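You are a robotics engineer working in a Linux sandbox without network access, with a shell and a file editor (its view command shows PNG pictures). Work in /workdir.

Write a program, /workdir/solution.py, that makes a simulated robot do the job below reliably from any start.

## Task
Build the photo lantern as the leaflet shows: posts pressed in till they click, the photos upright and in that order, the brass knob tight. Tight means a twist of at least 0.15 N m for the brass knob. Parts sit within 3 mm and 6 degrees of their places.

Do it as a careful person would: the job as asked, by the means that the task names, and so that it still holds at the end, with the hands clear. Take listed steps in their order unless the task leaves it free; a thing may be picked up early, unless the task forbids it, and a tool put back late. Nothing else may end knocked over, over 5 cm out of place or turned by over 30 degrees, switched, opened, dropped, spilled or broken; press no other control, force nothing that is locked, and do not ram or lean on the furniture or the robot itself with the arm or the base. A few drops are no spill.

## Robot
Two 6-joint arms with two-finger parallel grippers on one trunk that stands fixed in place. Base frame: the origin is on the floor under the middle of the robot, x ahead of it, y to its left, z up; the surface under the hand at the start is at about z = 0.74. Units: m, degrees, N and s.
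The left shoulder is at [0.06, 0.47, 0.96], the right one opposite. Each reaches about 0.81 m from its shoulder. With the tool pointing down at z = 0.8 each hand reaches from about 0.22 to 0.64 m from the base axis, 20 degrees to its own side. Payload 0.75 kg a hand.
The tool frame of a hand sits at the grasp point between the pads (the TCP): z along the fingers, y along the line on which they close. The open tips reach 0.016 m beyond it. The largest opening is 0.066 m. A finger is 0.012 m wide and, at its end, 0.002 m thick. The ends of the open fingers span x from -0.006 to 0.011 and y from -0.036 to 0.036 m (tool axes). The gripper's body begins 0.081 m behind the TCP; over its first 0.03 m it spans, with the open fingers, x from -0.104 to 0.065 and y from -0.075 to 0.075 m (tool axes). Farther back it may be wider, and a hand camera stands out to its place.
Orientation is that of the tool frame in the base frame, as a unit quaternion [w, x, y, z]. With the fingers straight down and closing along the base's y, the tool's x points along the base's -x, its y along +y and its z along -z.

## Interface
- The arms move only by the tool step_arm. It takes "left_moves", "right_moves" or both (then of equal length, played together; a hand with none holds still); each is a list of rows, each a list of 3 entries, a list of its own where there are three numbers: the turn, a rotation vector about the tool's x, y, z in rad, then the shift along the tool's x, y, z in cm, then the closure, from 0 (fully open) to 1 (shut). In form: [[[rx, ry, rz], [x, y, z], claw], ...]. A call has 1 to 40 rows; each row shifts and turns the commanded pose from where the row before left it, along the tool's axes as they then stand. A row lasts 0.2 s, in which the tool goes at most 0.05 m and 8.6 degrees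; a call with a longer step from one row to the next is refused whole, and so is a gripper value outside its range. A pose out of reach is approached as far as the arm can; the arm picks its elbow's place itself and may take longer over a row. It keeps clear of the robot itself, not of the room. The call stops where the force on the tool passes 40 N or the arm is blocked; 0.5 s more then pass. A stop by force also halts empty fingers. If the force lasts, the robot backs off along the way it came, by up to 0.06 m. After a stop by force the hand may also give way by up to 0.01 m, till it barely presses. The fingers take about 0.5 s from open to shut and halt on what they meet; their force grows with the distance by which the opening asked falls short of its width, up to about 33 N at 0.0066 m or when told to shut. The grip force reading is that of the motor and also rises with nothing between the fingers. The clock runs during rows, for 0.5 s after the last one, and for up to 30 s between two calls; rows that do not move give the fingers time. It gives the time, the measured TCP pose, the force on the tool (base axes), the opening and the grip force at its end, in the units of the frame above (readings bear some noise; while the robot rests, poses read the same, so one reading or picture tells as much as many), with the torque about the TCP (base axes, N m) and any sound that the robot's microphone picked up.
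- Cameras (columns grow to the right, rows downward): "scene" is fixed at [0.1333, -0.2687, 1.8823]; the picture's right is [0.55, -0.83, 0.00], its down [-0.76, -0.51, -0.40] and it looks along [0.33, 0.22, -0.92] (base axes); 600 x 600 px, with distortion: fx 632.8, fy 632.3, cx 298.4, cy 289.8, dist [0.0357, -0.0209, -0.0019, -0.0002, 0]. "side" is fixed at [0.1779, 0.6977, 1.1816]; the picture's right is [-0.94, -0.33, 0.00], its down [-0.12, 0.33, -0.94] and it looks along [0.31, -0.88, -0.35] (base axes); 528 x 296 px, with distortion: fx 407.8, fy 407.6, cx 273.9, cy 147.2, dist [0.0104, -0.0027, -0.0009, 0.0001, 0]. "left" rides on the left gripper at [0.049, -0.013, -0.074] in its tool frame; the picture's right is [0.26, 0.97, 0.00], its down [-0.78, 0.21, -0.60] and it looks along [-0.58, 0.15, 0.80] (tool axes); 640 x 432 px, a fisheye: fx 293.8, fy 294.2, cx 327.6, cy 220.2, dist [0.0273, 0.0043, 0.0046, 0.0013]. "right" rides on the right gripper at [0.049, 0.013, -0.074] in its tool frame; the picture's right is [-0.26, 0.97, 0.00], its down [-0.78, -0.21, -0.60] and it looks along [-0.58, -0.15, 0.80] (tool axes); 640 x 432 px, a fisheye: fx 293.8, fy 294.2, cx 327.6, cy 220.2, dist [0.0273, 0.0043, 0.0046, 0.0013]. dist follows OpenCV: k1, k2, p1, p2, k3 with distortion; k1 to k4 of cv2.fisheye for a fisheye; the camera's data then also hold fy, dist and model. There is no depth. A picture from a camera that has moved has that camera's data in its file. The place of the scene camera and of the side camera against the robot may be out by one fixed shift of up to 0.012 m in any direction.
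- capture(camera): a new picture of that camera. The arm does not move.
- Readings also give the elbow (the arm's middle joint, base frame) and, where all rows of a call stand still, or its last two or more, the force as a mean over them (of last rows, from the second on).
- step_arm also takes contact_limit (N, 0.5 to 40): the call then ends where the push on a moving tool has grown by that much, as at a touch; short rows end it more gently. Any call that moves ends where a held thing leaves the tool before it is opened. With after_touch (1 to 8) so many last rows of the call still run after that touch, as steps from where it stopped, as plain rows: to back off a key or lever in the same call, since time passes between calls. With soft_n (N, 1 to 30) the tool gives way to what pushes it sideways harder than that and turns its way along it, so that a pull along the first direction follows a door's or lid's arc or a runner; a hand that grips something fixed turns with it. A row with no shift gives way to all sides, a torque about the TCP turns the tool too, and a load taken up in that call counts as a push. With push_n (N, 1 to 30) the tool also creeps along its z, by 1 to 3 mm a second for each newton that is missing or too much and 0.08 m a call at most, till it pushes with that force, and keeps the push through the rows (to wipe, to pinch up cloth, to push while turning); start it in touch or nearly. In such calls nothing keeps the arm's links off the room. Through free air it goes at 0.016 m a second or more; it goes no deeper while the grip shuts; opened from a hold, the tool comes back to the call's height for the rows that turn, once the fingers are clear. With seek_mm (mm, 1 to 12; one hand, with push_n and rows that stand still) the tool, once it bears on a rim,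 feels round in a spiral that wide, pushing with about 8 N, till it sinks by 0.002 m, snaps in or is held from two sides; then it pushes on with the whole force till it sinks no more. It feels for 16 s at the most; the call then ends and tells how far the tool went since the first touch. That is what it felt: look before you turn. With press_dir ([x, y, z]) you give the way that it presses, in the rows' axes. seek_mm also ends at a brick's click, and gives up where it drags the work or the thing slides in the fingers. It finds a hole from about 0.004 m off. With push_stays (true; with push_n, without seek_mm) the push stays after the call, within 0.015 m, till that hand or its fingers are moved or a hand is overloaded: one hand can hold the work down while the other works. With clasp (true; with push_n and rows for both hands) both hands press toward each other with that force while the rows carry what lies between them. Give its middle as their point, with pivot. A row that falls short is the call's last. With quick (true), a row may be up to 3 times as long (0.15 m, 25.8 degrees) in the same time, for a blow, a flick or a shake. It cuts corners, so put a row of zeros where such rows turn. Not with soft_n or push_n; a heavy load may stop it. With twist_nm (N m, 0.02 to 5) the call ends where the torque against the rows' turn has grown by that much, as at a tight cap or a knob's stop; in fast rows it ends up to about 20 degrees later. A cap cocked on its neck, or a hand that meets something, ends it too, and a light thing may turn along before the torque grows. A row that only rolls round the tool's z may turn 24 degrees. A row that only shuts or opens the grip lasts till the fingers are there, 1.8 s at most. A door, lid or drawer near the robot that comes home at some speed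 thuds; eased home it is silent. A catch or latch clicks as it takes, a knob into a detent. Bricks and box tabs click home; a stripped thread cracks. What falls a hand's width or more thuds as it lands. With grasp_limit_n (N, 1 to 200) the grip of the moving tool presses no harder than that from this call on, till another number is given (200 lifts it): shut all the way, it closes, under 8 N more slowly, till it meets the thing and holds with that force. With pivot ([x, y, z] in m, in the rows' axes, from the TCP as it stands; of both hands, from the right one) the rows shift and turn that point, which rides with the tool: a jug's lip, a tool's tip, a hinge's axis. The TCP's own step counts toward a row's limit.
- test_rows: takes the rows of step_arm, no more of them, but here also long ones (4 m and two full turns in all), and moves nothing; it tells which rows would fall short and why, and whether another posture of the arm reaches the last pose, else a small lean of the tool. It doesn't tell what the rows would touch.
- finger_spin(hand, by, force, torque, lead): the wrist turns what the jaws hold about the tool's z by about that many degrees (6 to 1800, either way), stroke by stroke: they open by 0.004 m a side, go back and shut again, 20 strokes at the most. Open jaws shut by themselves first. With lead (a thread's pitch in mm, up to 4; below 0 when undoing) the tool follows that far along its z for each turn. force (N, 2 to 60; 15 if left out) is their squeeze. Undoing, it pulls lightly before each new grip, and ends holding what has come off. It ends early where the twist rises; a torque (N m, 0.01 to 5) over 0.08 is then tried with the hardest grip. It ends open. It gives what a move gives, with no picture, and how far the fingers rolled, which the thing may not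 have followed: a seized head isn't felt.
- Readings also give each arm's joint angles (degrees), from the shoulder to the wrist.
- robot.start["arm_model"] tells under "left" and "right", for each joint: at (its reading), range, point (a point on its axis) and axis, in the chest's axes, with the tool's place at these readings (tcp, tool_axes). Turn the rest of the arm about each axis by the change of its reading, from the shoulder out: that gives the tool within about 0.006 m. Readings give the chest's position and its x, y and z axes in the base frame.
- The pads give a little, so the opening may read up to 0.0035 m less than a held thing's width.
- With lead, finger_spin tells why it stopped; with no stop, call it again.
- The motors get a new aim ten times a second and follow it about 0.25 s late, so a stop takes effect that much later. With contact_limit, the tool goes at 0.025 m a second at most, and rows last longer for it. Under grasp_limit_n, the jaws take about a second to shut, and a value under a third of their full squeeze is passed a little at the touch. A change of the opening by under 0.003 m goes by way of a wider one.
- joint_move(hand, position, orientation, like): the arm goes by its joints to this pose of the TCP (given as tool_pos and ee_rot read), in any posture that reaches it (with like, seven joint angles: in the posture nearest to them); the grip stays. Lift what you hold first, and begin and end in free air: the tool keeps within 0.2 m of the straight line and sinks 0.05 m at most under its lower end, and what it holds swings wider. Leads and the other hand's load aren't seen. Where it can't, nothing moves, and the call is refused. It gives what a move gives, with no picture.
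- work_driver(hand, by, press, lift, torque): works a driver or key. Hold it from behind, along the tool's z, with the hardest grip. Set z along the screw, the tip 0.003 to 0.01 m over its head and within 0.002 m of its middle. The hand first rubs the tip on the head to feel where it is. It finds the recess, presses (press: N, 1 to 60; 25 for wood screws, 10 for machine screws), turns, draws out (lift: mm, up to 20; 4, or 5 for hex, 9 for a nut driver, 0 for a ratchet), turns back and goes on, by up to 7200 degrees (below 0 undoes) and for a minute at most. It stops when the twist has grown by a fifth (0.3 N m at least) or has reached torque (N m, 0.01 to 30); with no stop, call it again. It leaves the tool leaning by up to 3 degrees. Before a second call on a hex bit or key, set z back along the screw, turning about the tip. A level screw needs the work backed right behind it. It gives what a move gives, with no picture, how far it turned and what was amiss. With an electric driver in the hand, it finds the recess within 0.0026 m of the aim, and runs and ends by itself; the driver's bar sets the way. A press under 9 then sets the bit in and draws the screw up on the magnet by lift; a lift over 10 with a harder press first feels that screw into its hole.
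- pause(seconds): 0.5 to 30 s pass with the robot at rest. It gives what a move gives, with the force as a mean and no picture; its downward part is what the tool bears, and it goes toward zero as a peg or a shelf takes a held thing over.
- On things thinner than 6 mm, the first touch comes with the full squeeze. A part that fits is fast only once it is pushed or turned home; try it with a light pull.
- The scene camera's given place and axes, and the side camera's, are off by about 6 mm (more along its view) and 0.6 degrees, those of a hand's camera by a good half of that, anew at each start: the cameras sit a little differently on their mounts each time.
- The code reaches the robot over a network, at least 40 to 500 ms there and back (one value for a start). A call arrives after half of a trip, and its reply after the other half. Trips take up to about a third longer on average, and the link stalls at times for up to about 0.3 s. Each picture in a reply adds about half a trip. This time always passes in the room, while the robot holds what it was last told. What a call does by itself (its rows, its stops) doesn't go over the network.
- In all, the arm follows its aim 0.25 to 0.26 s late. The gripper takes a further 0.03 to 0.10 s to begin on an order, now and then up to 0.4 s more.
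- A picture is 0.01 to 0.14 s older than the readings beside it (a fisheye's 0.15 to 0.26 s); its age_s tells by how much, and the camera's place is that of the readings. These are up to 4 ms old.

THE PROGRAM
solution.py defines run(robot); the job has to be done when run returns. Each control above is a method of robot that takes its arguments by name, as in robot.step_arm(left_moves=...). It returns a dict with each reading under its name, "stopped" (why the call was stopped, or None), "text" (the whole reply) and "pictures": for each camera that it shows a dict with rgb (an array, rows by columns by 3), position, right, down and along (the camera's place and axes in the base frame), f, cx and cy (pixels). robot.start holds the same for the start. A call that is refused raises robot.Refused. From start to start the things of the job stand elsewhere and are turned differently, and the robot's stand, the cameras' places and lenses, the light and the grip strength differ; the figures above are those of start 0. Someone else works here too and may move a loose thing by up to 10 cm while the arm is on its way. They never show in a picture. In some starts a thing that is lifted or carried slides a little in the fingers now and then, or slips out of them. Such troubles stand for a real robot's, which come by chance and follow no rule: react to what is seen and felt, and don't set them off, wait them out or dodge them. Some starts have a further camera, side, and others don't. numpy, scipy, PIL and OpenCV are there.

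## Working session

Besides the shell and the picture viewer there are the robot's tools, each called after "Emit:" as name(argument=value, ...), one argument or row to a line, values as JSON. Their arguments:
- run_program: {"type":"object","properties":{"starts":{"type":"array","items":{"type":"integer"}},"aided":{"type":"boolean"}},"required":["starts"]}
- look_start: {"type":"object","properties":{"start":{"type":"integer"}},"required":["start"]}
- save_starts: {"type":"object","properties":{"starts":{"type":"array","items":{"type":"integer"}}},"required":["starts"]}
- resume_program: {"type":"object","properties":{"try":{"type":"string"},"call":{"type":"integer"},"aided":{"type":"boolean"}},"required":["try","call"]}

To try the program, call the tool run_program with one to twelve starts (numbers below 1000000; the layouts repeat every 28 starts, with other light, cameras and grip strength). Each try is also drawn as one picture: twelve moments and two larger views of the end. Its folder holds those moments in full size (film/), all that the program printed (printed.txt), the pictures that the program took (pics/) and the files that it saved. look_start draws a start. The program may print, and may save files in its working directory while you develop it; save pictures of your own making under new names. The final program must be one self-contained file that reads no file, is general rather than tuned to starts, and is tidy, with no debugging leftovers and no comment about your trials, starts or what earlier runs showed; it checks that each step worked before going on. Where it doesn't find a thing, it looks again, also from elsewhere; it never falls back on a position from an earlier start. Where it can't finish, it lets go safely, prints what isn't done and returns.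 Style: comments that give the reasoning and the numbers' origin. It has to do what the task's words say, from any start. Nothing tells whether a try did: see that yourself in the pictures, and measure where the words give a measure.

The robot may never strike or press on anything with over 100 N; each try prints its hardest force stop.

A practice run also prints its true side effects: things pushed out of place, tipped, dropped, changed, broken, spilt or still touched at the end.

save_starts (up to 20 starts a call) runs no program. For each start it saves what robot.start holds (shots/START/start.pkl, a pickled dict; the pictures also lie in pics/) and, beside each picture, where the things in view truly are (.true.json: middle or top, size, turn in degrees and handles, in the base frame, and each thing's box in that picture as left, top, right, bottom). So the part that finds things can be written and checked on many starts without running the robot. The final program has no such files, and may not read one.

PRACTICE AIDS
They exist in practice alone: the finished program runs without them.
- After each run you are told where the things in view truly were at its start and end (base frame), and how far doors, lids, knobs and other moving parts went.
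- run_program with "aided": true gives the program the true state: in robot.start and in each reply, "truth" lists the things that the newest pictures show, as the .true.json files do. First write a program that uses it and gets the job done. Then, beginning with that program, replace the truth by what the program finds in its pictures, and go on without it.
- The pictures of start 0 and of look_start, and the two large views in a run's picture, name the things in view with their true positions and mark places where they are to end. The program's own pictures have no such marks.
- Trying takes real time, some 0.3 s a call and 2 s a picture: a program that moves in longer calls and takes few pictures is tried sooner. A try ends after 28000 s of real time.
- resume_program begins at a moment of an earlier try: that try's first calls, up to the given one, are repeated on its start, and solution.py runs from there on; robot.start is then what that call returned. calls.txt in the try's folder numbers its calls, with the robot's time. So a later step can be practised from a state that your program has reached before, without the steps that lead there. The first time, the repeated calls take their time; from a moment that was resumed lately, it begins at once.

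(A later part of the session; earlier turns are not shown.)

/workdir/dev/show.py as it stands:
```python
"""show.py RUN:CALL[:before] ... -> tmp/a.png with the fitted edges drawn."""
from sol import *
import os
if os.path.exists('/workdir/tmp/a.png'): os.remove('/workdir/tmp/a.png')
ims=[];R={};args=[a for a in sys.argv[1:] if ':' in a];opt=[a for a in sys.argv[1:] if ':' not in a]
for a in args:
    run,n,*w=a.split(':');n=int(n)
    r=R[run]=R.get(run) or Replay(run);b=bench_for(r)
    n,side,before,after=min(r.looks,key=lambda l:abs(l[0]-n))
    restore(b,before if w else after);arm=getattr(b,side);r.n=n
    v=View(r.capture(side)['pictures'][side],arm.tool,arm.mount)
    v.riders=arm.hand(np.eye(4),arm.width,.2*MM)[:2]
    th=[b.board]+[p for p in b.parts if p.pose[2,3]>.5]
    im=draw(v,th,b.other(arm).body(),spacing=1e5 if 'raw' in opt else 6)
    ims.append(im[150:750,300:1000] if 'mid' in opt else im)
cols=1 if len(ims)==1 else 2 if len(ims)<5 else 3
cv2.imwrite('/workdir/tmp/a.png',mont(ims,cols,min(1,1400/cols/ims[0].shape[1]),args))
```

Emit:
run_program(
  starts=[4,0,6,1,10,9],
)

```text
start 4: the program ran to its end; ended at 1106 s after 715 calls; force stops 0; side effects: none; picture: runs/015_start4/film.png
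truly, at the start (base frame, m): weighted lantern base middle [0.38, -0.016, 0.764], turned 157.0 degrees; flameless votive middle [0.55, -0.132, 0.782], turned -4.0 degrees; spring photo middle [0.485, 0.162, 0.799], turned -89.0 degrees; summer photo middle [0.598, 0.289, 0.799], turned -89.0 degrees; autumn photo middle [0.483, 0.287, 0.799], turned -89.0 degrees; winter photo middle [0.6, 0.164, 0.799], turned -89.0 degrees; roof deck middle [0.343, 0.175, 0.78], turned -7.0 degrees; pitched roof middle [0.368, -0.2, 0.766], turned -89.0 degrees; roof cowl middle [0.587, -0.016, 0.755], turned -175.0 degrees; grooved post middle [0.602, -0.111, 0.812], turned -89.0 degrees; grooved post middle [0.603, -0.171, 0.812], turned -89.0 degrees; grooved post middle [0.604, -0.231, 0.812], turned -89.0 degrees; grooved post middle [0.605, -0.291, 0.812], turned -89.0 degrees; brass knob middle [0.359, -0.304, 0.759], turned 119.0 degrees; lantern project board middle [0.465, 0.012, 0.751], turned -89.0 degrees; yellow baby t-shirt middle [0.553, -0.878, 0.765], its own corners (two of the hem, then the upper outer ends) [[0.509, -0.857, 0.746], [0.541, -0.861, 0.747], [0.491, -0.848, 0.748], [0.584, -0.932, 0.746]], the middle of its top edge [0.561, -0.809, 0.747], 28% lying open
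truly, at the end (base frame, m): weighted lantern base middle [0.364, -0.025, 0.764], turned 166.0 degrees; flameless votive middle [0.364, -0.025, 0.807], turned 42.0 degrees; spring photo middle [0.408, -0.036, 0.829], turned -104.0 degrees; summer photo middle [0.375, 0.018, 0.829], turned -13.0 degrees; autumn photo middle [0.32, -0.015, 0.829], turned -104.0 degrees; winter photo middle [0.354, -0.068, 0.829], turned -14.0 degrees; roof deck middle [0.351, 0.164, 0.78], turned -7.0 degrees; pitched roof middle [0.369, -0.2, 0.766], turned -89.0 degrees; roof cowl middle [0.588, -0.016, 0.755], turned -175.0 degrees; grooved post middle [0.419, 0.008, 0.828], turned -15.0 degrees; grooved post middle [0.331, 0.029, 0.828], turned -15.0 degrees; grooved post middle [0.397, -0.079, 0.828], turned -15.0 degrees; grooved post middle [0.31, -0.058, 0.828], turned -14.0 degrees; brass knob middle [0.359, -0.304, 0.759], turned 119.0 degrees; yellow baby t-shirt middle [0.553, -0.878, 0.765], its own corners (two of the hem, then the upper outer ends) [[0.509, -0.857, 0.746], [0.541, -0.861, 0.747], [0.491, -0.848, 0.748], [0.584, -0.932, 0.746]], the middle of its top edge [0.561, -0.809, 0.747], 28% lying open; linen basket middle [0.545, -0.87, 0.757], turned -90.0 degrees
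fit the green photo: the left hand's picture doesn't show what it should
fit the white photo: the white photo isn't in its seat
fit the deck: the base isn't where it was
fit the deck: the base isn't where it was
fit the deck: the base isn't where it was
fit the deck: the base isn't where it was
fit the deck: the base isn't where it was
fit the deck: the base isn't where it was
Not done: fit the deck, fit the roof, fit the cowl, fit the knob, tighten the knob
real 1610 cpu 193

start 0: the program ran to its end; ended at 868 s after 547 calls; force stops 1, the hardest at 46 N; side effects: pl winter is still touched; picture: runs/015_start0/film.png
truly, at the start (base frame, m): weighted lantern base middle [0.547, -0.025, 0.764], turned -47.0 degrees; flameless votive middle [0.59, -0.426, 0.773], turned -114.0 degrees; spring photo middle [0.492, 0.115, 0.799], turned -90.0 degrees; summer photo middle [0.607, 0.24, 0.799], turned -90.0 degrees; autumn photo middle [0.492, 0.24, 0.799], turned -90.0 degrees; winter photo middle [0.607, 0.115, 0.799], turned -90.0 degrees; roof deck middle [0.366, 0.113, 0.78], turned 75.0 degrees; pitched roof middle [0.37, -0.245, 0.766], turned -90.0 degrees; roof cowl middle [0.412, -0.377, 0.755], turned -135.0 degrees; grooved post middle [0.605, -0.16, 0.812], turned -90.0 degrees; grooved post middle [0.605, -0.22, 0.812], turned -90.0 degrees; grooved post middle [0.605, -0.28, 0.812], turned -90.0 degrees; grooved post middle [0.605, -0.34, 0.812], turned -90.0 degrees; brass knob middle [0.39, -0.153, 0.759], turned 114.0 degrees; lantern project board middle [0.47, -0.035, 0.751], turned -90.0 degrees; yellow baby t-shirt middle [0.553, -0.928, 0.765], its own corners (two of the hem, then the upper outer ends) [[0.509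, -0.907, 0.746], [0.541, -0.911, 0.747], [0.491, -0.898, 0.748], [0.584, -0.982, 0.746]], the middle of its top edge [0.561, -0.859, 0.747], 28% lying open
truly, at the end (base frame, m): weighted lantern base middle [0.356, -0.044, 0.764], turned -14.0 degrees; flameless votive middle [0.356, -0.045, 0.807], turned -40.0 degrees; spring photo middle [0.399, -0.054, 0.829], turned -104.0 degrees; summer photo middle [0.366, 0.0, 0.829], turned -14.0 degrees; autumn photo middle [0.312, -0.033, 0.829], turned -104.0 degrees; winter photo middle [0.316, 0.701, 0.991], turned 0.0 degrees; roof deck middle [0.366, 0.113, 0.78], turned 75.0 degrees; pitched roof middle [0.37, -0.245, 0.766], turned -90.0 degrees; roof cowl middle [0.412, -0.377, 0.755], turned -135.0 degrees; grooved post middle [0.41, -0.011, 0.828], turned -15.0 degrees; grooved post middle [0.323, 0.01, 0.828], turned -14.0 degrees; grooved post middle [0.388, -0.099, 0.828], turned -15.0 degrees; grooved post middle [0.301, -0.077, 0.828], turned -14.0 degrees; brass knob middle [0.39, -0.153, 0.759], turned 114.0 degrees; yellow baby t-shirt middle [0.553, -0.928, 0.765], its own corners (two of the hem, then the upper outer ends) [[0.509, -0.907, 0.746], [0.541, -0.911, 0.747], [0.491, -0.898, 0.748], [0.584, -0.982, 0.746]], the middle of its top edge [0.561, -0.859, 0.747], 28% lying open; linen basket middle [0.545, -0.92, 0.757], turned -90.0 degrees
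bring the base within reach: the base isn't where it was
fit the green photo: the green photo sticks
fit the white photo: the white photo sticks
fit the white photo: stopped in row 4 (left hand): the force on the tool passed its limit at 46 N (the readings are from after the stop); the commanded pose is now the measured one
fit the white photo: the white photo can't be brought there as it is held
fit the white photo: the white photo can't be brought there as it is held
fit the white photo: the white photo can't be brought there as it is held
fit the white photo: the white photo can't be brought there as it is held
Not done: fit the white photo, fit the deck, fit the roof, fit the cowl, fit the knob, tighten the knob
real 1251 cpu 158

start 6: the program ran to its end; ended at 906 s after 557 calls; force stops 0; side effects: none; picture: runs/015_start6/film.png
truly, at the start (base frame, m): weighted lantern base middle [0.338, 0.059, 0.764], turned 174.0 degrees; flameless votive middle [0.339, -0.073, 0.782], turned 138.0 degrees; spring photo middle [0.442, 0.165, 0.799], turned -90.0 degrees; summer photo middle [0.557, 0.29, 0.799], turned -90.0 degrees; autumn photo middle [0.442, 0.29, 0.799], turned -90.0 degrees; winter photo middle [0.557, 0.165, 0.799], turned -90.0 degrees; roof deck middle [0.333, 0.257, 0.78], turned -109.0 degrees; pitched roof middle [0.299, -0.222, 0.766], turned -38.0 degrees; roof cowl middle [0.698, -0.263, 0.746], turned -148.0 degrees; grooved post middle [0.555, -0.11, 0.812], turned -90.0 degrees; grooved post middle [0.555, -0.17, 0.812], turned -90.0 degrees; grooved post middle [0.555, -0.23, 0.812], turned -90.0 degrees; grooved post middle [0.555, -0.29, 0.812], turned -90.0 degrees; brass knob middle [0.562, 0.008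, 0.759], turned -19.0 degrees; yellow baby t-shirt middle [0.504, -0.878, 0.765], its own corners (two of the hem, then the upper outer ends) [[0.459, -0.857, 0.746], [0.491, -0.861, 0.747], [0.442, -0.848, 0.748], [0.534, -0.932, 0.746]], the middle of its top edge [0.511, -0.809, 0.747], 28% lying open; linen basket middle [0.495, -0.87, 0.757], turned -90.0 degrees
truly, at the end (base frame, m): weighted lantern base middle [0.315, 0.02, 0.764], turned 172.0 degrees; flameless votive middle [0.315, 0.021, 0.807], turned 145.0 degrees; spring photo middle [0.36, 0.014, 0.829], turned -98.0 degrees; summer photo middle [0.321, 0.064, 0.829], turned -8.0 degrees; autumn photo middle [0.27, 0.026, 0.829], turned -98.0 degrees; winter photo middle [0.309, -0.024, 0.829], turned -7.0 degrees; roof deck middle [0.362, 0.188, 0.78], turned -108.0 degrees; pitched roof middle [0.299, -0.222, 0.766], turned -38.0 degrees; roof cowl middle [0.698, -0.263, 0.746], turned -148.0 degrees; grooved post middle [0.365, 0.059, 0.828], turned -9.0 degrees; grooved post middle [0.276, 0.071, 0.828], turned -9.0 degrees; grooved post middle [0.353, -0.03, 0.828], turned -9.0 degrees; grooved post middle [0.264, -0.018, 0.828], turned -9.0 degrees; brass knob middle [0.562, 0.008, 0.759], turned -19.0 degrees; yellow baby t-shirt middle [0.504, -0.878, 0.765], its own corners (two of the hem, then the upper outer ends) [[0.459, -0.857, 0.746], [0.491, -0.861, 0.747], [0.442, -0.848, 0.748], [0.534, -0.932, 0.746]], the middle of its top edge [0.511, -0.809, 0.747], 28% lying open; linen basket middle [0.495, -0.87, 0.757], turned -90.0 degrees
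fit the deck: the base isn't where it was
fit the deck: the deck isn't where it was
fit the deck: the base isn't where it was
fit the deck: the base isn't where it was
fit the deck: the base isn't where it was
fit the deck: the base isn't where it was
Not done: fit the deck, fit the roof, fit the cowl, fit the knob, tighten the knob
real 1266 cpu 169

start 1: the program ran to its end; ended at 1269 s after 625 calls; force stops 0; side effects: none; picture: runs/015_start1/film.png
truly, at the start (base frame, m): weighted lantern base middle [0.565, 0.069, 0.764], turned -91.0 degrees; flameless votive middle [0.477, -0.267, 0.782], turned -44.0 degrees; spring photo middle [0.477, 0.215, 0.799], turned -89.0 degrees; summer photo middle [0.59, 0.341, 0.799], turned -89.0 degrees; autumn photo middle [0.475, 0.34, 0.799], turned -89.0 degrees; winter photo middle [0.592, 0.216, 0.799], turned -89.0 degrees; roof deck middle [0.382, 0.324, 0.78], turned 66.0 degrees; pitched roof middle [0.342, -0.056, 0.766], turned 171.0 degrees; roof cowl middle [0.4, -0.203, 0.755], turned -12.0 degrees; grooved post middle [0.593, -0.059, 0.812], turned -89.0 degrees; grooved post middle [0.593, -0.119, 0.812], turned -89.0 degrees; grooved post middle [0.594, -0.179, 0.812], turned -89.0 degrees; grooved post middle [0.595, -0.239, 0.812], turned -89.0 degrees; brass knob middle [0.482, -0.123, 0.759], turned 85.0 degrees; lantern project board middle [0.456, 0.064, 0.751], turned -89.0 degrees
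truly, at the end (base frame, m): weighted lantern base middle [0.352, -0.024, 0.764], turned -98.0 degrees; flameless votive middle [0.352, -0.025, 0.807], turned 8.0 degrees; spring photo middle [0.397, -0.031, 0.829], turned -98.0 degrees; summer photo middle [0.359, 0.02, 0.829], turned -8.0 degrees; autumn photo middle [0.308, -0.018, 0.829], turned -98.0 degrees; winter photo middle [0.346, -0.069, 0.829], turned -8.0 degrees; roof deck middle [0.36, 0.263, 0.78], turned 68.0 degrees; pitched roof middle [0.362, -0.362, 0.757], turned 91.0 degrees; roof cowl middle [0.401, -0.204, 0.755], turned -12.0 degrees; grooved post middle [0.403, 0.014, 0.828], turned -9.0 degrees; grooved post middle [0.314, 0.027, 0.828], turned -9.0 degrees; grooved post middle [0.39, -0.075, 0.828], turned -9.0 degrees; grooved post middle [0.301, -0.063, 0.828], turned -8.0 degrees; brass knob middle [0.483, -0.124, 0.759], turned 85.0 degrees; yellow baby t-shirt middle [0.553, -0.828, 0.765], its own corners (two of the hem, then the upper outer ends) [[0.509, -0.807, 0.746], [0.541, -0.811, 0.747], [0.491, -0.798, 0.748], [0.584, -0.882, 0.746]], the middle of its top edge [0.561, -0.759, 0.747], 28% lying open; linen basket middle [0.545, -0.82, 0.757], turned -90.0 degrees
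fit the deck: the base isn't where it was
fit the deck: the base isn't where it was
fit the deck: the base isn't where it was
fit the deck: the deck isn't where it was
fit the deck: the base isn't where it was
fit the deck: the base isn't where it was
Not done: fit the deck, fit the roof, fit the cowl, fit the knob, tighten the knob
real 1713 cpu 179

start 10: the program ran to its end; ended at 996 s after 601 calls; force stops 0; side effects: none; picture: runs/015_start10/film.png
truly, at the start (base frame, m): weighted lantern base middle [0.328, -0.117, 0.764], turned -12.0 degrees; flameless votive middle [0.561, 0.011, 0.782], turned 156.0 degrees; spring photo middle [0.442, 0.115, 0.799], turned -90.0 degrees; summer photo middle [0.557, 0.24, 0.799], turned -90.0 degrees; autumn photo middle [0.442, 0.24, 0.799], turned -90.0 degrees; winter photo middle [0.557, 0.115, 0.799], turned -90.0 degrees; roof deck middle [0.32, 0.101, 0.78], turned 98.0 degrees; pitched roof middle [0.321, -0.324, 0.766], turned -156.0 degrees; roof cowl middle [0.477, -0.199, 0.755], turned 17.0 degrees; grooved post middle [0.555, -0.16, 0.812], turned -90.0 degrees; grooved post middle [0.555, -0.22, 0.812], turned -90.0 degrees; grooved post middle [0.555, -0.28, 0.812], turned -90.0 degrees; grooved post middle [0.555, -0.34, 0.812], turned -90.0 degrees; brass knob middle [0.491, -0.091, 0.759], turned 49.0 degrees; lantern project board middle [0.42, -0.035, 0.751], turned -90.0 degrees; lantern leaflet middle [0.724, -0.145, 0.873], turned -92.0 degrees
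truly, at the end (base frame, m): weighted lantern base middle [0.32, -0.034, 0.764], turned 8.0 degrees; flameless votive middle [0.32, -0.033, 0.807], turned 163.0 degrees; spring photo middle [0.326, -0.078, 0.829], turned -172.0 degrees; summer photo middle [0.365, -0.028, 0.829], turned -82.0 degrees; autumn photo middle [0.314, 0.01, 0.829], turned 8.0 degrees; winter photo middle [0.276, -0.04, 0.829], turned -83.0 degrees; roof deck middle [0.323, 0.093, 0.78], turned 97.0 degrees; pitched roof middle [0.321, -0.324, 0.766], turned -156.0 degrees; roof cowl middle [0.477, -0.199, 0.755], turned 16.0 degrees; grooved post middle [0.359, 0.017, 0.828], turned 7.0 degrees; grooved post middle [0.269, 0.005, 0.828], turned 7.0 degrees; grooved post middle [0.37, -0.073, 0.828], turned -83.0 degrees; grooved post middle [0.281, -0.084, 0.828], turned 7.0 degrees; brass knob middle [0.491, -0.091, 0.759], turned 48.0 degrees; yellow baby t-shirt middle [0.503, -0.928, 0.765], its own corners (two of the hem, then the upper outer ends) [[0.459, -0.907, 0.746], [0.491, -0.911, 0.747], [0.441, -0.898, 0.748], [0.534, -0.982, 0.746]], the middle of its top edge [0.511, -0.859, 0.747], 28% lying open; linen basket middle [0.495, -0.92, 0.757], turned -90.0 degrees
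fit the deck: the base isn't where it was
fit the deck: the base isn't where it was
fit the deck: the base isn't where it was
fit the deck: the base isn't where it was
fit the deck: the base isn't where it was
fit the deck: the base isn't where it was
Not done: fit the deck, fit the roof, fit the cowl, fit the knob, tighten the knob
real 1342 cpu 188

start 9: the program ran to its end; ended at 652 s after 417 calls; force stops 0; side effects: pl deck is still touched; picture: runs/015_start9/film.png
truly, at the start (base frame, m): weighted lantern base middle [0.359, -0.031, 0.764], turned 73.0 degrees; flameless votive middle [0.337, -0.146, 0.782], turned -142.0 degrees; spring photo middle [0.492, 0.115, 0.799], turned -90.0 degrees; summer photo middle [0.607, 0.24, 0.799], turned -90.0 degrees; autumn photo middle [0.492, 0.24, 0.799], turned -90.0 degrees; winter photo middle [0.607, 0.115, 0.799], turned -90.0 degrees; roof deck middle [0.389, 0.139, 0.78], turned 165.0 degrees; pitched roof middle [0.512, -0.351, 0.766], turned -85.0 degrees; roof cowl middle [0.62, -0.404, 0.751], turned -62.0 degrees; grooved post middle [0.605, -0.16, 0.812], turned -90.0 degrees; grooved post middle [0.605, -0.22, 0.812], turned -90.0 degrees; grooved post middle [0.605, -0.28, 0.812], turned -90.0 degrees; grooved post middle [0.605, -0.34, 0.812], turned -90.0 degrees; brass knob middle [0.406, -0.36, 0.759], turned -171.0 degrees; yellow baby t-shirt middle [0.553, -0.928, 0.765], its own corners (two of the hem, then the upper outer ends) [[0.509, -0.907, 0.746], [0.541, -0.911, 0.747], [0.491, -0.898, 0.748], [0.584, -0.982, 0.746]], the middle of its top edge [0.561, -0.859, 0.747], 28% lying open; linen basket middle [0.545, -0.92, 0.757], turned -90.0 degrees
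truly, at the end (base frame, m): weighted lantern base middle [0.369, -0.023, 0.764], turned 77.0 degrees; flameless votive middle [0.369, -0.023, 0.807], turned -139.0 degrees; spring photo middle [0.413, -0.034, 0.829], turned -102.0 degrees; summer photo middle [0.379, 0.02, 0.829], turned -12.0 degrees; autumn photo middle [0.325, -0.014, 0.829], turned -103.0 degrees; winter photo middle [0.359, -0.068, 0.829], turned -13.0 degrees; roof deck middle [0.321, 0.708, 1.023], turned 180.0 degrees; pitched roof middle [0.512, -0.351, 0.766], turned -85.0 degrees; roof cowl middle [0.62, -0.404, 0.751], turned -62.0 degrees; grooved post middle [0.422, 0.011, 0.828], turned -14.0 degrees; grooved post middle [0.334, 0.03, 0.828], turned -13.0 degrees; grooved post middle [0.403, -0.077, 0.828], turned -13.0 degrees; grooved post middle [0.315, -0.058, 0.828], turned -13.0 degrees; brass knob middle [0.406, -0.36, 0.759], turned -171.0 degrees; yellow baby t-shirt middle [0.553, -0.928, 0.765], its own corners (two of the hem, then the upper outer ends) [[0.509, -0.907, 0.746], [0.541, -0.911, 0.747], [0.491, -0.898, 0.748], [0.584, -0.982, 0.746]], the middle of its top edge [0.561, -0.859, 0.747], 28% lying open; linen basket middle [0.545, -0.92, 0.757], turned -90.0 degrees
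fit the deck: the base isn't where it was
fit the deck: the left hand's picture doesn't show what it should
fit the deck: the left hand's picture doesn't show what it should
fit the deck: the left hand's picture doesn't show what it should
fit the deck: the left hand's picture doesn't show what it should
fit the deck: the left hand's picture doesn't show what it should
Not done: fit the deck, fit the roof, fit the cowl, fit the knob, tighten the knob
real 928 cpu 123
```

```bash
cd /workdir; grep -n -A70 "PART deck" runs/015_start10/log.txt | cut -c1-230 | head -75
```

```text
223:PART deck 0.37
224-TAKE deck ('left', 20) 398
225-   travel left 0 0 0.0 11 [0.03 0.02]
226-  #400 t644 look l [-0.5 -0.  -0.7] [ 0.   0.1 -0. ] 0.60 bas:0.24/59 DEC=0.64/250 1.1s
227-  #403 t649 look l [ 0.2 -0.6  0.1] [-0.1 -0.1 -0. ] 0.59 bas:0.31/53 DEC=0.60/302 1.0s
228-   width 0.0192
229-  #408 t655 look l [ 0.1 -0.3  0.7] [-0. -0. -0.] DEC=0.55/286 0.64  1.1s
230-BRING deck 0.01 0.0
231-   travel left 0.04 0.08 0.0 16 [0.01 0.02]
232-  #411 t662 look l [0.2 0.1 0.5] [-0.  -0.   0.1] DEC=0.60/285 0.68  BAS=0.00/0 1.1s
233-TROUBLE 412 fit the deck the base isn't where it was
234-  #416 t668 look l [0.2 0.1 0.9] [-0.  0. -0.] DEC=0.57/286 0.66  1.0s
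235-BRING deck 0.04 0.0
236-   travel left 0.04 0.08 0.0 17 [0.03 0.01]
237-  #419 t675 look l [-0.2 -0.7 -0.7] [-0.  0. -0.] DEC=0.56/284 0.40  1.0s
238-   #423 sink -0.8 [ 0.7  0.8 -0.2] [ 0.1 -0.1 -0.1] [-1.2  3.3  3.2] 
239-   #424 sink -4.8 [ 0.8  0.2 -0.3] [-0.  -0.1 -0.2] [-3.1  8.1 12.4] 
240-  #428 t686 look l [0.1 0.1 0.4] [-0.  0. -0.] 0.47 roo:0.07/25 DEC=0.66/235 1.0s
241-   travel left None 0 0.0 26 [0.02 0.03]
242-   found base 0.59 [327. -34. 749.]
243:PART deck 0.37
244-TAKE deck ('left', 20) 431
245-   travel left None 0 0.0 26 [0.03 0.02]
246-  #433 t703 look l [-0.3  0.3 -0.5] [-0.   0.1 -0.1] 0.61 bas:0.32/61 DEC=0.66/249 1.1s
247-  #436 t708 look l [ 0.5 -0.2  0.2] [-0.1 -0.   0. ] 0.59 bas:0.28/54 DEC=0.59/301 1.1s
248-   width 0.0192
249-  #443 t716 look l [ 0.2 -0.3  0.8] [-0.1 -0.1 -0. ] DEC=0.58/292 0.65  1.1s
250-BRING deck 0.01 0.0
251-   travel left 0.04 0.08 0.0 16 [0.01 0.02]
252-  #446 t722 look l [0.3 0.1 0.7] [-0.  -0.   0.1] DEC=0.61/292 0.69  BAS=0.00/0 1.1s
253-TROUBLE 447 fit the deck the base isn't where it was
254-  #451 t729 look l [0.  0.2 0.9] [-0.1 -0.1 -0.1] DEC=0.60/292 0.69  0.9s
255-BRING deck 0.04 0.0
256-   travel left 0.04 0.08 0.0 17 [0.03 0.01]
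257-  #454 t735 look l [-0.1 -0.7 -0.2] [-0.  -0.1 -0.1] DEC=0.56/294 0.40  0.9s
258-   #458 sink -0.3 [-0.4  1.1  0.2] [0.3 0.2 0.1] [-2.4  3.6  1.8] 
259-   #459 sink -4.3 [ 0.5 -0.3 -0.1] [ 0.  -0.1  0.2] [-2.9  7.1 16.4] 
260-  #463 t747 look l [-0.1  0.3 -0.1] [0.  0.1 0. ] 0.48  DEC=0.66/235 0.9s
261-   travel left None 0 0.0 26 [0.02 0.03]
262-   found base 0.58 [327. -34. 749.]
263:PART deck 0.37
264-TAKE deck ('left', 20) 466
265-   travel left None 0 0.0 26 [0.03 0.02]
266-  #468 t764 look l [-0.2 -0.  -0.3] [ 0.   0.1 -0.1] 0.62 bas:0.23/60 DEC=0.66/255 1.1s
267-  #471 t769 look l [ 0.3 -0.3  0.1] [-0.  -0.1 -0.1] 0.59 bas:0.30/53 DEC=0.59/305 1.1s
268-   width 0.0192
269-  #476 t775 look l [ 0.4 -0.2  0.5] [-0. -0.  0.] DEC=0.56/293 0.64  1.0s
270-BRING deck 0.01 0.0
271-   travel left 0.04 0.08 0.0 16 [0.01 0.02]
272-  #479 t781 look l [ 0.2 -0.   0.4] [ 0.1 -0.1  0. ] DEC=0.61/286 0.69  BAS=0.00/0 1.1s
273-TROUBLE 480 fit the deck the base isn't where it was
274-  #484 t788 look l [0.  0.2 0.6] [-0.1 -0.   0. ] DEC=0.60/286 0.69  0.9s
275-BRING deck 0.03 0.0
276-   travel left 0.04 0.08 0.0 17 [0.03 0.01]
277-  #487 t794 look l [ 0.1 -0.6 -0.3] [-0. -0.  0.] DEC=0.55/285 0.41  1.0s
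278-   #490 sink 0.5 [ 0.3 -0.4  2.2] [-0.1  0.   0.3] [-1.7  3.9  0. ] 
279-   #491 sink -3.5 [ 0.5 -0.9 -0.1] [-0.2 -0.   0.3] [-1.6  4.3  9.6] 
280-  #495 t805 look l [-0.   0.   0.5] [-0.  0.  0.] 0.47  DEC=0.64/237 1.0s
281-   travel left None 0 0.0 26 [0.02 0.03]
282-   found base 0.59 [327. -34. 749.]
283:PART deck 0.37
284-TAKE deck ('left', 20) 498
285-   travel left None 0 0.0 26 [0.03 0.02]
286-  #500 t822 look l [-0.5  0.2 -0.4] [ 0.1  0.1 -0.1] 0.60 bas:0.25/49 DEC=0.66/244 1.1s
287-  #504 t829 look l [ 0.1 -0.7  0.3] [-0.1  0.   0. ] 0.59 bas:0.27/50 DEC=0.59/301 1.0s
288-   width 0.0192
289-  #509 t835 look l [ 0.3 -0.2  0.7] [-0.1 -0.1  0. ] DEC=0.57/289 0.62  1.2s
290-BRING deck 0.01 0.0
291-   travel left 0.04 0.08 0.0 16 [0.01 0.02]
292-  #512 t842 look l [-0.1 -0.   0.4] [ 0.  -0.1  0. ] DEC=0.61/294 0.68  BAS=0.00/0 1.2s
293-TROUBLE 513 fit the deck the base isn't where it was
294-  #517 t848 look l [ 0.2 -0.   1.6] [-0.1 -0.1  0. ] DEC=0.60/291 0.68  1.0s
295-BRING deck 0.04 0.0
296-   travel left 0.04 0.08 0.0 17 [0.03 0.01]
297-  #520 t855 look l [-0.2 -0.4 -0.5] [ 0.1 -0.  -0.1] DEC=0.58/292 0.41  0.9s
```

```bash
cd /workdir/dev && export OMP_NUM_THREADS=1 && python3 show.py 015_start10:400 015_start10:408 015_start10:411 015_start10:419
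```

```text
(no output)
```

View /workdir/tmp/a.png

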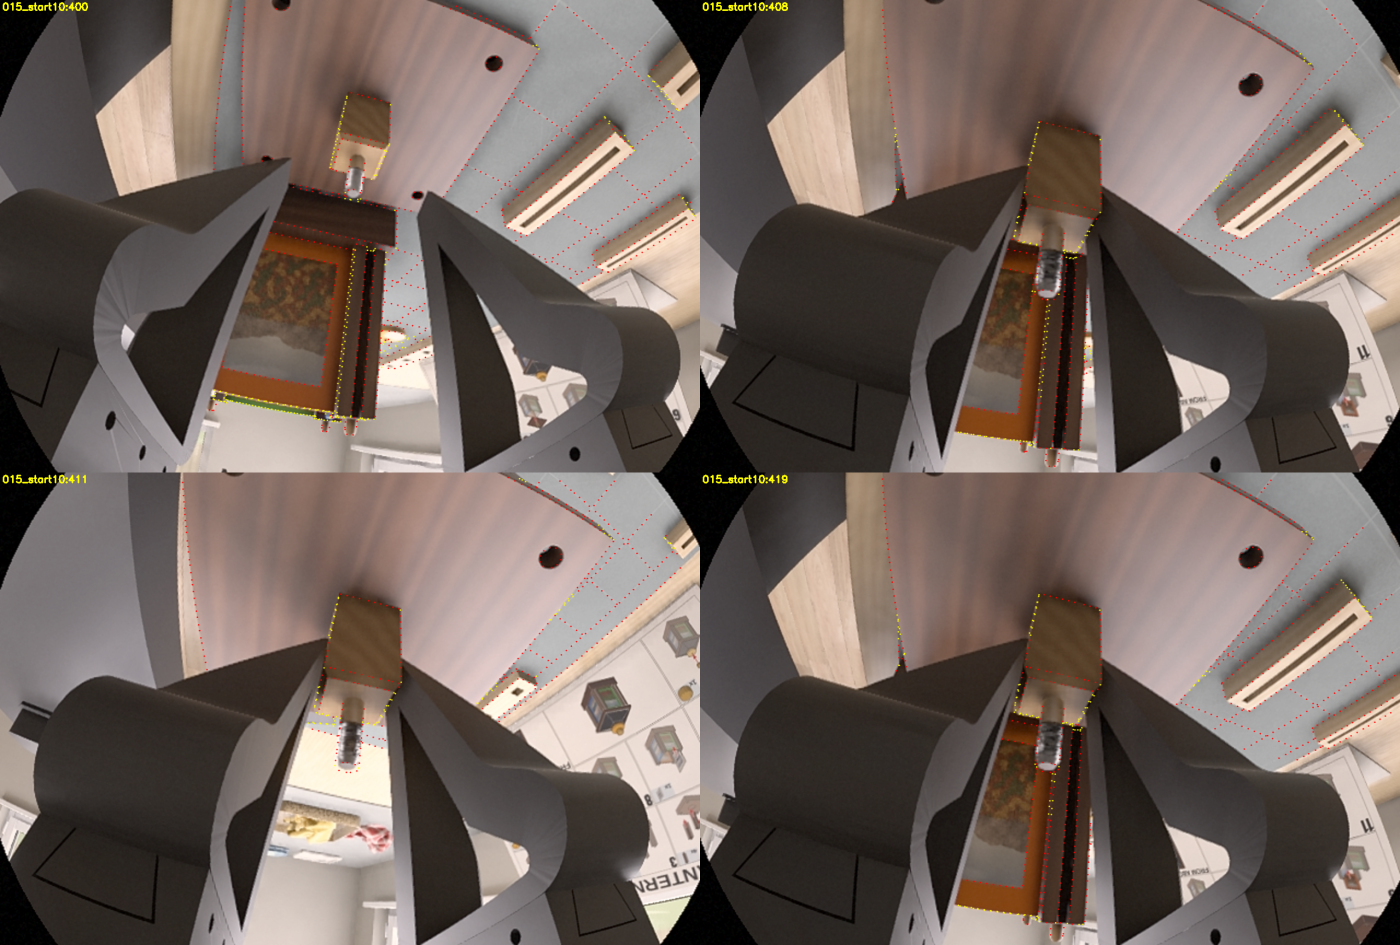

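```bash
cd /workdir && grep -n -B14 -A6 "TROUBLE" runs/015_start0/log.txt | cut -c1-210 | head -120
```

```text
4-   found roof 0.6 [ 367. -246.  749.]
5-   found cowl 0.57 [ 410. -378.  749.]
6-   found knob 0.34 [ 385. -153.  749.]
7-   found votive 0.57 [ 589. -425.  740.]
8-   travel right None 0 0.0 14 [0.03 0.03]
9-  #4 t20 look r [-2.2  3.   1.4] [ 1.1 -1.3  2.1] 0.55  1.5s
10-   travel left None 0 0.0 13 [0.03 0.03]
11-  #7 t26 look l [-5.6  3.6  0.4] [ 3.3  1.2 -0.6] 0.54  1.2s
12-TAKES {}
13-SPOT 5.83 (array([362., -48.]), -7, [])
14-TAKE base ('right', 30) 8
15-   travel left None 0 0.0 13 [0.03 0.03]
16-   travel right None 0 0.0 19 [0.03 0.03]
17-  #11 t53 look r [-2.6 -1.2 -4. ] [ 0.1 -0.1 -0.2] 0.44 boa:0.38/561 bas:0.07/318 BAS=0.24/320 1.7s
18:TROUBLE 12 bring the base within reach the base isn't where it was
19-   travel right 0 0 0.0 36 [0.03 0.03]
20-   found base 0.62 [483. -60. 749.]
21-TAKES {}
22-SPOT 5.46 (array([362., -36.]), -7, [])
23-TAKE base ('right', 20) 16
24-   travel right None 0 0.0 29 [0.03 0.03]
--
126-  #229 t428 look l [-0.1  0.3 -0.7] [ 0.   0.1 -0. ] GRE=0.75/145 0.62  BAS=0.76/226 1.2s
127-   #238 settled False [-0.9  0.7 96.4] [0.1 0.3 0.1] [ 4.3 -2.4 -0.3] 
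128-   #239 sink 81.4 [ 0.6 -0.7 83.5] [-0.2 -0.2 -0.2] [0.5 0.2 2.4] 
129-   #240 sink 66.4 [ 0.5 -0.4 72.6] [-0.3 -0.1 -0.1] [0.2 1.7 0. ] 
130-  #242 t442 look l [ 0.2 -0.3  0.7] [-0.  0.  0.] GRE=0.73/147 0.62  BAS=0.76/280 1.3s
131-   #244 sink 62.2 [ 0.7 -0.9 65.3] [-0.3 -0.2 -0.1] [ 2.5 -0.6  1.7] 
132-   #245 sink 47.2 [ 0.6 -1.2 55.2] [-0.5 -0.3 -0.2] [ 1.3 -1.5  3. ] 
133-  #247 t449 look l [ 0.4 -0.1  2.3] [ 0.   0.  -0.1] GRE=0.71/149 0.63  BAS=0.73/350 1.3s
134-   #249 sink 44.4 [ 1.1 -1.5 52.3] [-0.3 -0.4 -0.4] [ 1.  -1.1  1.3] 
135-   #250 sink 29.4 [ 1.4 -2.2 37.6] [-0.4 -0.4 -0.2] [0.1 0.3 3. ] 
136-   #251 sink 14.4 [ 1.3 -2.  22.3] [-0.3 -0.4 -0.2] [-1.   1.3  2.5] 
137-   #252 sink -0.6 [ 1.  -1.9  6.9] [-0.4 -0.4 -0.1] [ 2.6 -1.7  1.6] 
138-   #253 sink -11.5 [ 1.3 -2.1 -1.1] [-0.3 -0.3 -0.1] [-3.   4.7  8.2] 
139-  #255 t462 look l [-0.   0.2  0.7] [ 0.1  0.  -0.1] GRE=0.58/50 0.61  BAS=0.65/657 1.3s
140:TROUBLE 256 fit the green photo the green photo sticks
141-  #260 t472 look l [-0.7  0.4  0.1] [-0.1  0.1  0.1] GRE=0.75/147 0.59  0.9s
142-BRING green photo 0.1 0.0
143-   travel left 0 0 0.0 13 [0.02 0.01]
144-  #263 t478 look l [-0.2  0.1 -0. ] [ 0.1  0.  -0.1] GRE=0.74/146 0.62  0.9s
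145-  #268 t484 look l [ 0.1  0.1 -0.6] [-0.   0.1  0. ] GRE=0.74/146 0.65  1.0s
146-   #274 settled True [ 1.3  0.2 15.4] [ 0.1 -0.  -0.2] [-2.2  0.6 -1.9] 
--
247-   #464 sink 95.2 [-0.5 -4.6 99.6] [-1.   0.5 -0.1] [ 3.5 -8.3 13.4] 
248-   #465 sink 84.6 [-2.1 -8.5 98.6] [-2.   1.1 -0.2] [ 2.9 -2.8 13.5] 
249-  #467 t755 look l [0.7 0.4 0. ] [-0.  0. -0.] WHI=0.57/86 0.56  BAS=0.68/453 1.3s SLID [ 4.  -2.8 -4.9] [-3.7 -0.  -1.7]
250-   #469 sink 85.2 [-0.  -4.5 90.5] [-0.6  0.6  0.4] [ 4.3 -7.9  2.2] 
251-   #470 sink 70.2 [-2.1 -4.3 76.8] [-1.2  0.6 -0.3] [-2.   2.5  7.2] 
252-   #471 sink 55.2 [-3.2 -3.1 66.7] [-1.4  0.6 -0.9] [-2.8 -0.7 11.9] 
253-  #473 t764 look l [-0.2 -0.2  0.2] [-0.  -0.3 -0.1] WHI=0.63/99 0.56  BAS=0.66/615 1.5s SLID [ 1.7  1.7 -4.5] [-0.3  6.1 -0.5]
254-   #475 sink 54.7 [-3.4  6.5 55. ] [ 0.8  0.2 -0.1] [-4.4  3.8  5.4] 
255-   #476 sink 39.7 [-3.3  6.6 40.1] [ 0.5  0.3 -0.3] [-5.5  4.   6.4] 
256-   #477 sink 24.7 [-3.2  5.7 24.5] [ 0.4  0.3 -0.3] [-5.9  5.6  5.2] 
257-   #478 sink 9.5 [-2.6  5.7  9.7] [ 0.4  0.3 -0.2] [-4.8  3.6  2.5] 
258-   #479 sink -4.2 [-5.   4.7  3.3] [ 0.   0.7 -0.1] [-9.1  6.8 10.5] 
259-   #480 sink -11.5 [-9.3  4.5  2.6] [-0.8  1.3 -0.4] [-10.4   6.2  15.7] 
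260-  #482 t778 look l [-1.3  0.   1.2] [-0.   0.1  0.5] WHI=0.35/31 0.38 boa:0.32/459 pos:0.40/131 pos:0.16/195 ora:0.40/228 BAS=0.51/652 2.0s SLID [ 0.5 -0.1 -2.5] [ 0.   8.9 -0. ]
261:TROUBLE 483 fit the white photo the white photo sticks
262-  #487 t785 look l [-0.3 -0.4  0.7] [-0.   0.1  0.1] WHI=0.33/92 0.51 boa:0.40/480 pos:0.31/133 1.2s
263-BRING white photo 0.65 0.0
264-   travel left 0.27 0.1 -0.0039 29 [-0.    0.01]
265-  #490 t795 look l [ 1.4 -0.1 -0.6] [-0.1 -0.  -0.2] WHI=0.50/93 0.36 boa:0.31/546 bas:0.21/82 pos:0.31/212 pos:0.39/139 blu:0.38/63 BAS=0.53/575 2.2s SLID [-5.7 -1.3  2.4] [  0.6 -17.2   0.3]
266-  #499 t806 look l [-0.   0.7  0. ] [ 0.1  0.1 -0.1] WHI=0.49/90 0.51 pos:0.25/64 1.2s SLID [-2.  -0.9  0.4] [ -0.4 -10.4  -0.2]
267-   #508 settled False [-1.5 -4.5 14.8] [-0.   0.1 -0.6] [ 4.  -5.2 20.7] 
268-   #509 sink 10.5 [ 0.4 -4.2 14.9] [-0.4 -0.  -0.2] [ 4.3 -5.5 23. ] 
269-  #511 t818 look l [-1.3  1.5  0.1] [0.3 0.1 0.2] WHI=0.49/79 0.58 pos:0.32/59 1.1s SLID [-5.7 -0.7  2.7] [-0.8 -6.4  2.9]
270-   #520 settled False [-4.1  8.4 15.3] [ 0.5 -0.2  0.1] [ 5.   9.1 20.5] 
271:TROUBLE 521 fit the white photo stopped in row 4 (left hand): the force on the tool passed its limit at 46 N (the readings are from after the stop); the commanded pose is now the measured one
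272-  #525 t833 look l [-1.2  0.8 -0.5] [-0.   0.1  0.2] WHI=0.49/80 0.57  1.0s SLID [5.  0.9 7.6] [ 1.6 -6.3  1.7]
273-BRING white photo inf None
274:TROUBLE 526 fit the white photo the white photo can't be brought there as it is held
275-  #530 t840 look l [ 0.9 -0.3  0.2] [-0.1 -0.1  0. ] WHI=0.48/80 0.56  1.0s
276-BRING white photo inf None
277:TROUBLE 531 fit the white photo the white photo can't be brought there as it is held
278-  #535 t847 look l [-0.1  0.1  1. ] [-0.1  0.   0. ] WHI=0.49/71 0.53  1.1s SLID [ 8.4 -1.1  7.1] [-0.7 -0.7 -0.5]
279-BRING white photo inf None
280:TROUBLE 536 fit the white photo the white photo can't be brought there as it is held
281-  #540 t854 look l [ 0.3 -0.2  0.7] [-0. -0.  0.] WHI=0.50/80 0.52  1.1s SLID [-8.6  1.6 -3.6] [0.9 2.1 0.2]
282-BRING white photo inf None
283:TROUBLE 541 fit the white photo the white photo can't be brought there as it is held
284-  #545 t861 look l [-0.1  0.1 -0.4] [0.1 0.  0. ] WHI=0.50/83 0.50 boa:0.37/438 1.0s
285-BRING white photo inf None
286-   travel left None 0 0.0 26 [0.03 0.03]
```

```bash
cd /workdir && sed -n 115,128p runs/015_start0/log.txt | cut -c1-200; sed -n 232,249p runs/015_start0/log.txt | cut -c1-200; cat dev/an2.py dev/plot.py; grep -c "settled False" runs/015_*/log.txt;  grep -c "settled True" runs/015_*/log.txt
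```

```text
PART green photo 0.88
TAKE green photo ('left', 31) 210
   travel right 0 0 0.0 33 [0.02 0.03]
   travel left None 0 0.0 24 [0.03 0.03]
  #213 t403 look l [-1.1 -4.8 -1.1] [ 0.2  0.4 -0.7] 0.54  GRE=0.66/110 1.6s
  #217 t410 look l [ 0.8 -0.9  0.1] [-0.  -0.2 -0. ] 0.59  GRE=0.69/181 1.1s
   width 0.0027
  #223 t418 look l [ 0.  -1.1  1.5] [-0.3 -0.1 -0.1] GRE=0.73/147 0.63  1.1s
BRING green photo 0.37 0.0
   travel left 0 0 0.0 13 [0.01 0.01]
  #226 t424 look l [-0.1 -0.3  0.7] [-0.1 -0.   0.2] GRE=0.75/148 0.59  BAS=0.74/163 1.4s
  #229 t428 look l [-0.1  0.3 -0.7] [ 0.   0.1 -0. ] GRE=0.75/145 0.62  BAS=0.76/226 1.2s
   #238 settled False [-0.9  0.7 96.4] [0.1 0.3 0.1] [ 4.3 -2.4 -0.3] 
   #239 sink 81.4 [ 0.6 -0.7 83.5] [-0.2 -0.2 -0.2] [0.5 0.2 2.4] 
RELEASED [ 0.14  0.36 -0.32] 0.4
PART white photo 1.91
TAKE white photo ('left', 38) 425
   travel left 0.04 0 0.0 18 [0.03 0.02]
  #427 t706 look l [-0.5  0.6  0.3] [ 0.1 -0.1 -0.1] 0.55  WHI=0.70/128 0.9s
  #431 t712 look l [ 0.2 -0.5 -0. ] [-0.1 -0.1 -0. ] 0.56  WHI=0.69/196 1.0s
   width 0.003
  #443 t725 look l [ 0.3 -0.1  3.3] [-0.1 -0.3 -0.1] WHI=0.66/163 0.55 pos:0.08/26 1.0s
BRING white photo 1.45 0.0
   travel left 0.04 0 0.0 22 [0.02 0.01]
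  #446 t733 look l [-0.6 -0.2 -0.3] [-0.1  0.1  0. ] WHI=0.58/152 0.52  BAS=0.68/339 1.4s SLID [ 1.6 -0.1  4.9] [ 0.1 -1.8  0.4]
  #452 t740 look l [-0.   0.4 -0.7] [ 0.  -0.  -0.1] WHI=0.53/148 0.55  BAS=0.68/448 1.3s
   #461 settled False [ -1.2   0.5 105.8] [-0.1  0.2 -0.1] [ 3.7 -9.1  0.4] 
   #462 sink 101.8 [ -1.7   0.5 101.2] [-0.1  0.2 -0.3] [ 1.7 -5.9 -0.2] 
   #463 sink 98.2 [ -1.2  -2.2 100.5] [-0.7  0.4 -0.1] [ 1.5 -3.7  9.9] 
   #464 sink 95.2 [-0.5 -4.6 99.6] [-1.   0.5 -0.1] [ 3.5 -8.3 13.4] 
   #465 sink 84.6 [-2.1 -8.5 98.6] [-2.   1.1 -0.2] [ 2.9 -2.8 13.5] 
  #467 t755 look l [0.7 0.4 0. ] [-0.  0. -0.] WHI=0.57/86 0.56  BAS=0.68/453 1.3s SLID [ 4.  -2.8 -4.9] [-3.7 -0.  -1.7]
from sol import *
# estimate joint stiffness: torque reading against command lead
for run in ('008_start3','008_start35','008_start4'):
    r=Replay(run);a=Arm(r,'right');aim=None;rows=[]
    for n in sorted(r.calls):
        _,name,k,o,_=r.calls[n]
        if name!='step_arm':continue
        if aim is None: aim=a.chain(a.q+SAG)[2]
        for rr,p,c in k.get('right_moves',[]): aim=aim@pose(np.array(p)/100,turn(rr))
        a.read(o)
        if o['stopped']:break
        lead=a.joints_for(aim)[0]-a.q
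        tau=a.chain(a.q)[3].T@np.r_[o['right_contact_force'],o['right_torque']]
        rows.append(np.r_[n,lead/DEG,tau])
    rows=np.array(rows);d=np.diff(rows,axis=0)
    print(run,[round(float(np.polyfit(d[:,1+j]*DEG,d[:,7+j],1)[0])) for j in range(6)],[round(np.corrcoef(d[:,1+j],d[:,7+j])[0,1],2) for j in range(6)])
    if run=='008_start4':
        for x in rows[20:62]:print(x)
import cv2,numpy as np
COL=[(200,0,0),(0,140,0),(0,0,220),(160,0,160),(0,150,200),(90,90,90)]
def plot(panels,file,w=1400,h=170,tags=None):
    out=[]
    for name,Y in panels:
        Y=np.array(Y,float);Y=Y.reshape(len(Y),-1);im=np.full((h,w,3),255,np.uint8);lo,hi=Y.min(),Y.max()+1e-9
        step=10**np.floor(np.log10((hi-lo)/2));step*=5 if (hi-lo)/step>15 else 2 if (hi-lo)/step>8 else 1
        f=lambda y:int(h-8-(y-lo)/(hi-lo)*(h-16));g=lambda i:int(40+i*(w-50)/len(Y))
        for y in np.arange(np.ceil(lo/step)*step,hi,step): cv2.line(im,(35,f(y)),(w,f(y)),(220,220,220));cv2.putText(im,'%g'%round(y,3),(0,f(y)+4),0,.35,(0,0,0))
        for i in range(len(Y)) if tags else ():
            if i==0 or tags[i]!=tags[i-1]: cv2.line(im,(g(i),0),(g(i),h),(170,170,170));cv2.putText(im,str(tags[i]),(g(i)+2,h-2),0,.35,(0,0,0))
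        for k in range(Y.shape[1]):
            pts=np.array([(g(i),f(y)) for i,y in enumerate(Y[:,k])]);cv2.polylines(im,[pts],False,COL[k%6],1,cv2.LINE_AA)
            for p in pts: cv2.circle(im,tuple(p),2,COL[k%6],-1)
        cv2.putText(im,name,(45,12),0,.45,(0,0,0));im[-1]=0;out.append(im)
    cv2.imwrite(file,np.concatenate(out))
runs/015_start0/log.txt:7
runs/015_start1/log.txt:5
runs/015_start10/log.txt:3
runs/015_start4/log.txt:7
runs/015_start6/log.txt:5
runs/015_start9/log.txt:2
runs/015_start0/log.txt:7
runs/015_start1/log.txt:4
runs/015_start10/log.txt:6
runs/015_start4/log.txt:7
runs/015_start6/log.txt:4
runs/015_start9/log.txt:7
```

```bash
cd /workdir && cat src/10_geometry.py; sed -n 1,60p src/30_parts.py
```

```text
import contextlib
import functools
import itertools

import cv2
import numpy as np
from scipy.spatial import ConvexHull, cKDTree
from scipy.spatial.transform import Rotation

MM = 1e-3
DEG = np.pi / 180
X, Y, Z = np.eye(3)


# ---------------------------------------------------------------------------
# Rigid motions. Poses are 4 x 4 matrices; a small change of a pose is six
# numbers: a shift and a turn about the pose's own origin, in the outer axes.
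# ---------------------------------------------------------------------------

def turn(vector):
    """The rotation matrix of a rotation vector."""
    return cv2.Rodrigues(np.asarray(vector, float))[0]


def turn_vector(matrix):
    return Rotation.from_matrix(matrix).as_rotvec()


def pose(place=(0, 0, 0), axes=np.eye(3)):
    out = np.eye(4)
    out[:3, :3], out[:3, 3] = axes, place
    return out


def upright(x, y, z, yaw=0.0):
    return pose((x, y, z), turn(yaw * Z))


def inverse(a):
    return pose(-a[:3, :3].T @ a[:3, 3], a[:3, :3].T)


def carry(a, points):
    return points @ a[:3, :3].T + a[:3, 3]


def nudged(a, change):
    return pose(a[:3, 3] + change[:3], turn(change[3:]) @ a[:3, :3])


def shifted(a, shift):
    return pose(a[:3, 3] + shift, a[:3, :3])


def gap(a, b):
    """The change that takes pose b to pose a."""
    return np.r_[a[:3, 3] - b[:3, 3], turn_vector(a[:3, :3] @ b[:3, :3].T)]


def yaw_of(a):
    return np.arctan2(a[1, 0] - a[0, 1], a[0, 0] + a[1, 1])


def tilt_of(a):
    return np.arccos(np.clip(a[2, 2], -1, 1))


def wrap(angle, period=2 * np.pi):
    return (angle + period / 2) % period - period / 2


def norm(v):
    return np.linalg.norm(v, axis=-1)


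def spread(mm, degrees):
    """A pose covariance from standard deviations (one number, or one an axis)."""
    return np.diag(np.r_[np.ones(3) * mm * MM, np.ones(3) * degrees * DEG] ** 2)


def both(axes):
    """Turns the shift and the turn of a change into other axes."""
    return np.kron(np.eye(2), axes)


def turned_cov(cov, axes):
    return both(axes) @ cov @ both(axes).T


# ---------------------------------------------------------------------------
# The kit and the hand. Sizes are in millimetres, measured in close-up pictures.
# A part's origin lies under its middle, on the face that it rests on when built in.
# ---------------------------------------------------------------------------

TABLE_Z = 0.74                  # m, as the task says
BOARD_Z = TABLE_Z + 9 * MM      # the top of the project board
BOARD_HALF = (174.3, 349.5)
RACK_PLACES = [(135, y, 13.8) for y in (-125, -185, -245, -305)]
STAND_PLACES = [(x, y, 0) for x in (25.2, 140.2) for y in (150, 275)]

CORNER = 45         # from the lantern's axis to a post's, along either side
BASE_TOP = 30
RECESS_FLOOR = 25
TENON = 13          # a post's square foot
POST_TOP = 102
PEG_TOP = 111
DECK_TOP = 10
BLOCK_TOP = 43
STUD_TOP = 62
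ROOF_TOP = 34
COWL_TOP = 12


def board_shape():
    shape = Shape()
    shape.loop(square(BOARD_HALF[0], 0, half_y=BOARD_HALF[1]), pitch=2)
    for x in range(-150, 151, 50):
        shape.line((x, -325, 0), (x, 325, 0), LINE, 2)
    for y in range(-325, 326, 50):
        shape.line((-150, y, 0), (150, y, 0), LINE, 2)
    shape.block(square(16, 0, 135, -215, 110), square(16, 13.7, 135, -215, 110))
    for x, y, _ in STAND_PLACES:
        shape.block(square(11, 0, x, y, 46), square(11, 13.7, x, y, 46))
    return shape


def leaflet_shape():
    """A card that leans back on a foot."""
    shape = Shape()
    front = [(-95, -210, 10), (-95, 210, 10), (60, 210, 265), (60, -210, 265)]
    shape.loop(front, pitch=3)
    shape.solid(front + square(97, 0, half_y=210))
    return shape


def base_shape():
    shape = Shape()
    shape.block(square(60, 0), square(60, BASE_TOP))
    for x, y, _ in square(CORNER, 0):
        shape.loop(square(6, BASE_TOP, x, y), HOLE)
    shape.circle(21, BASE_TOP)
    return shape


def post_shape():
    shape = Shape()
    half, groove, core = 9.9, 2.7, 5.4
```

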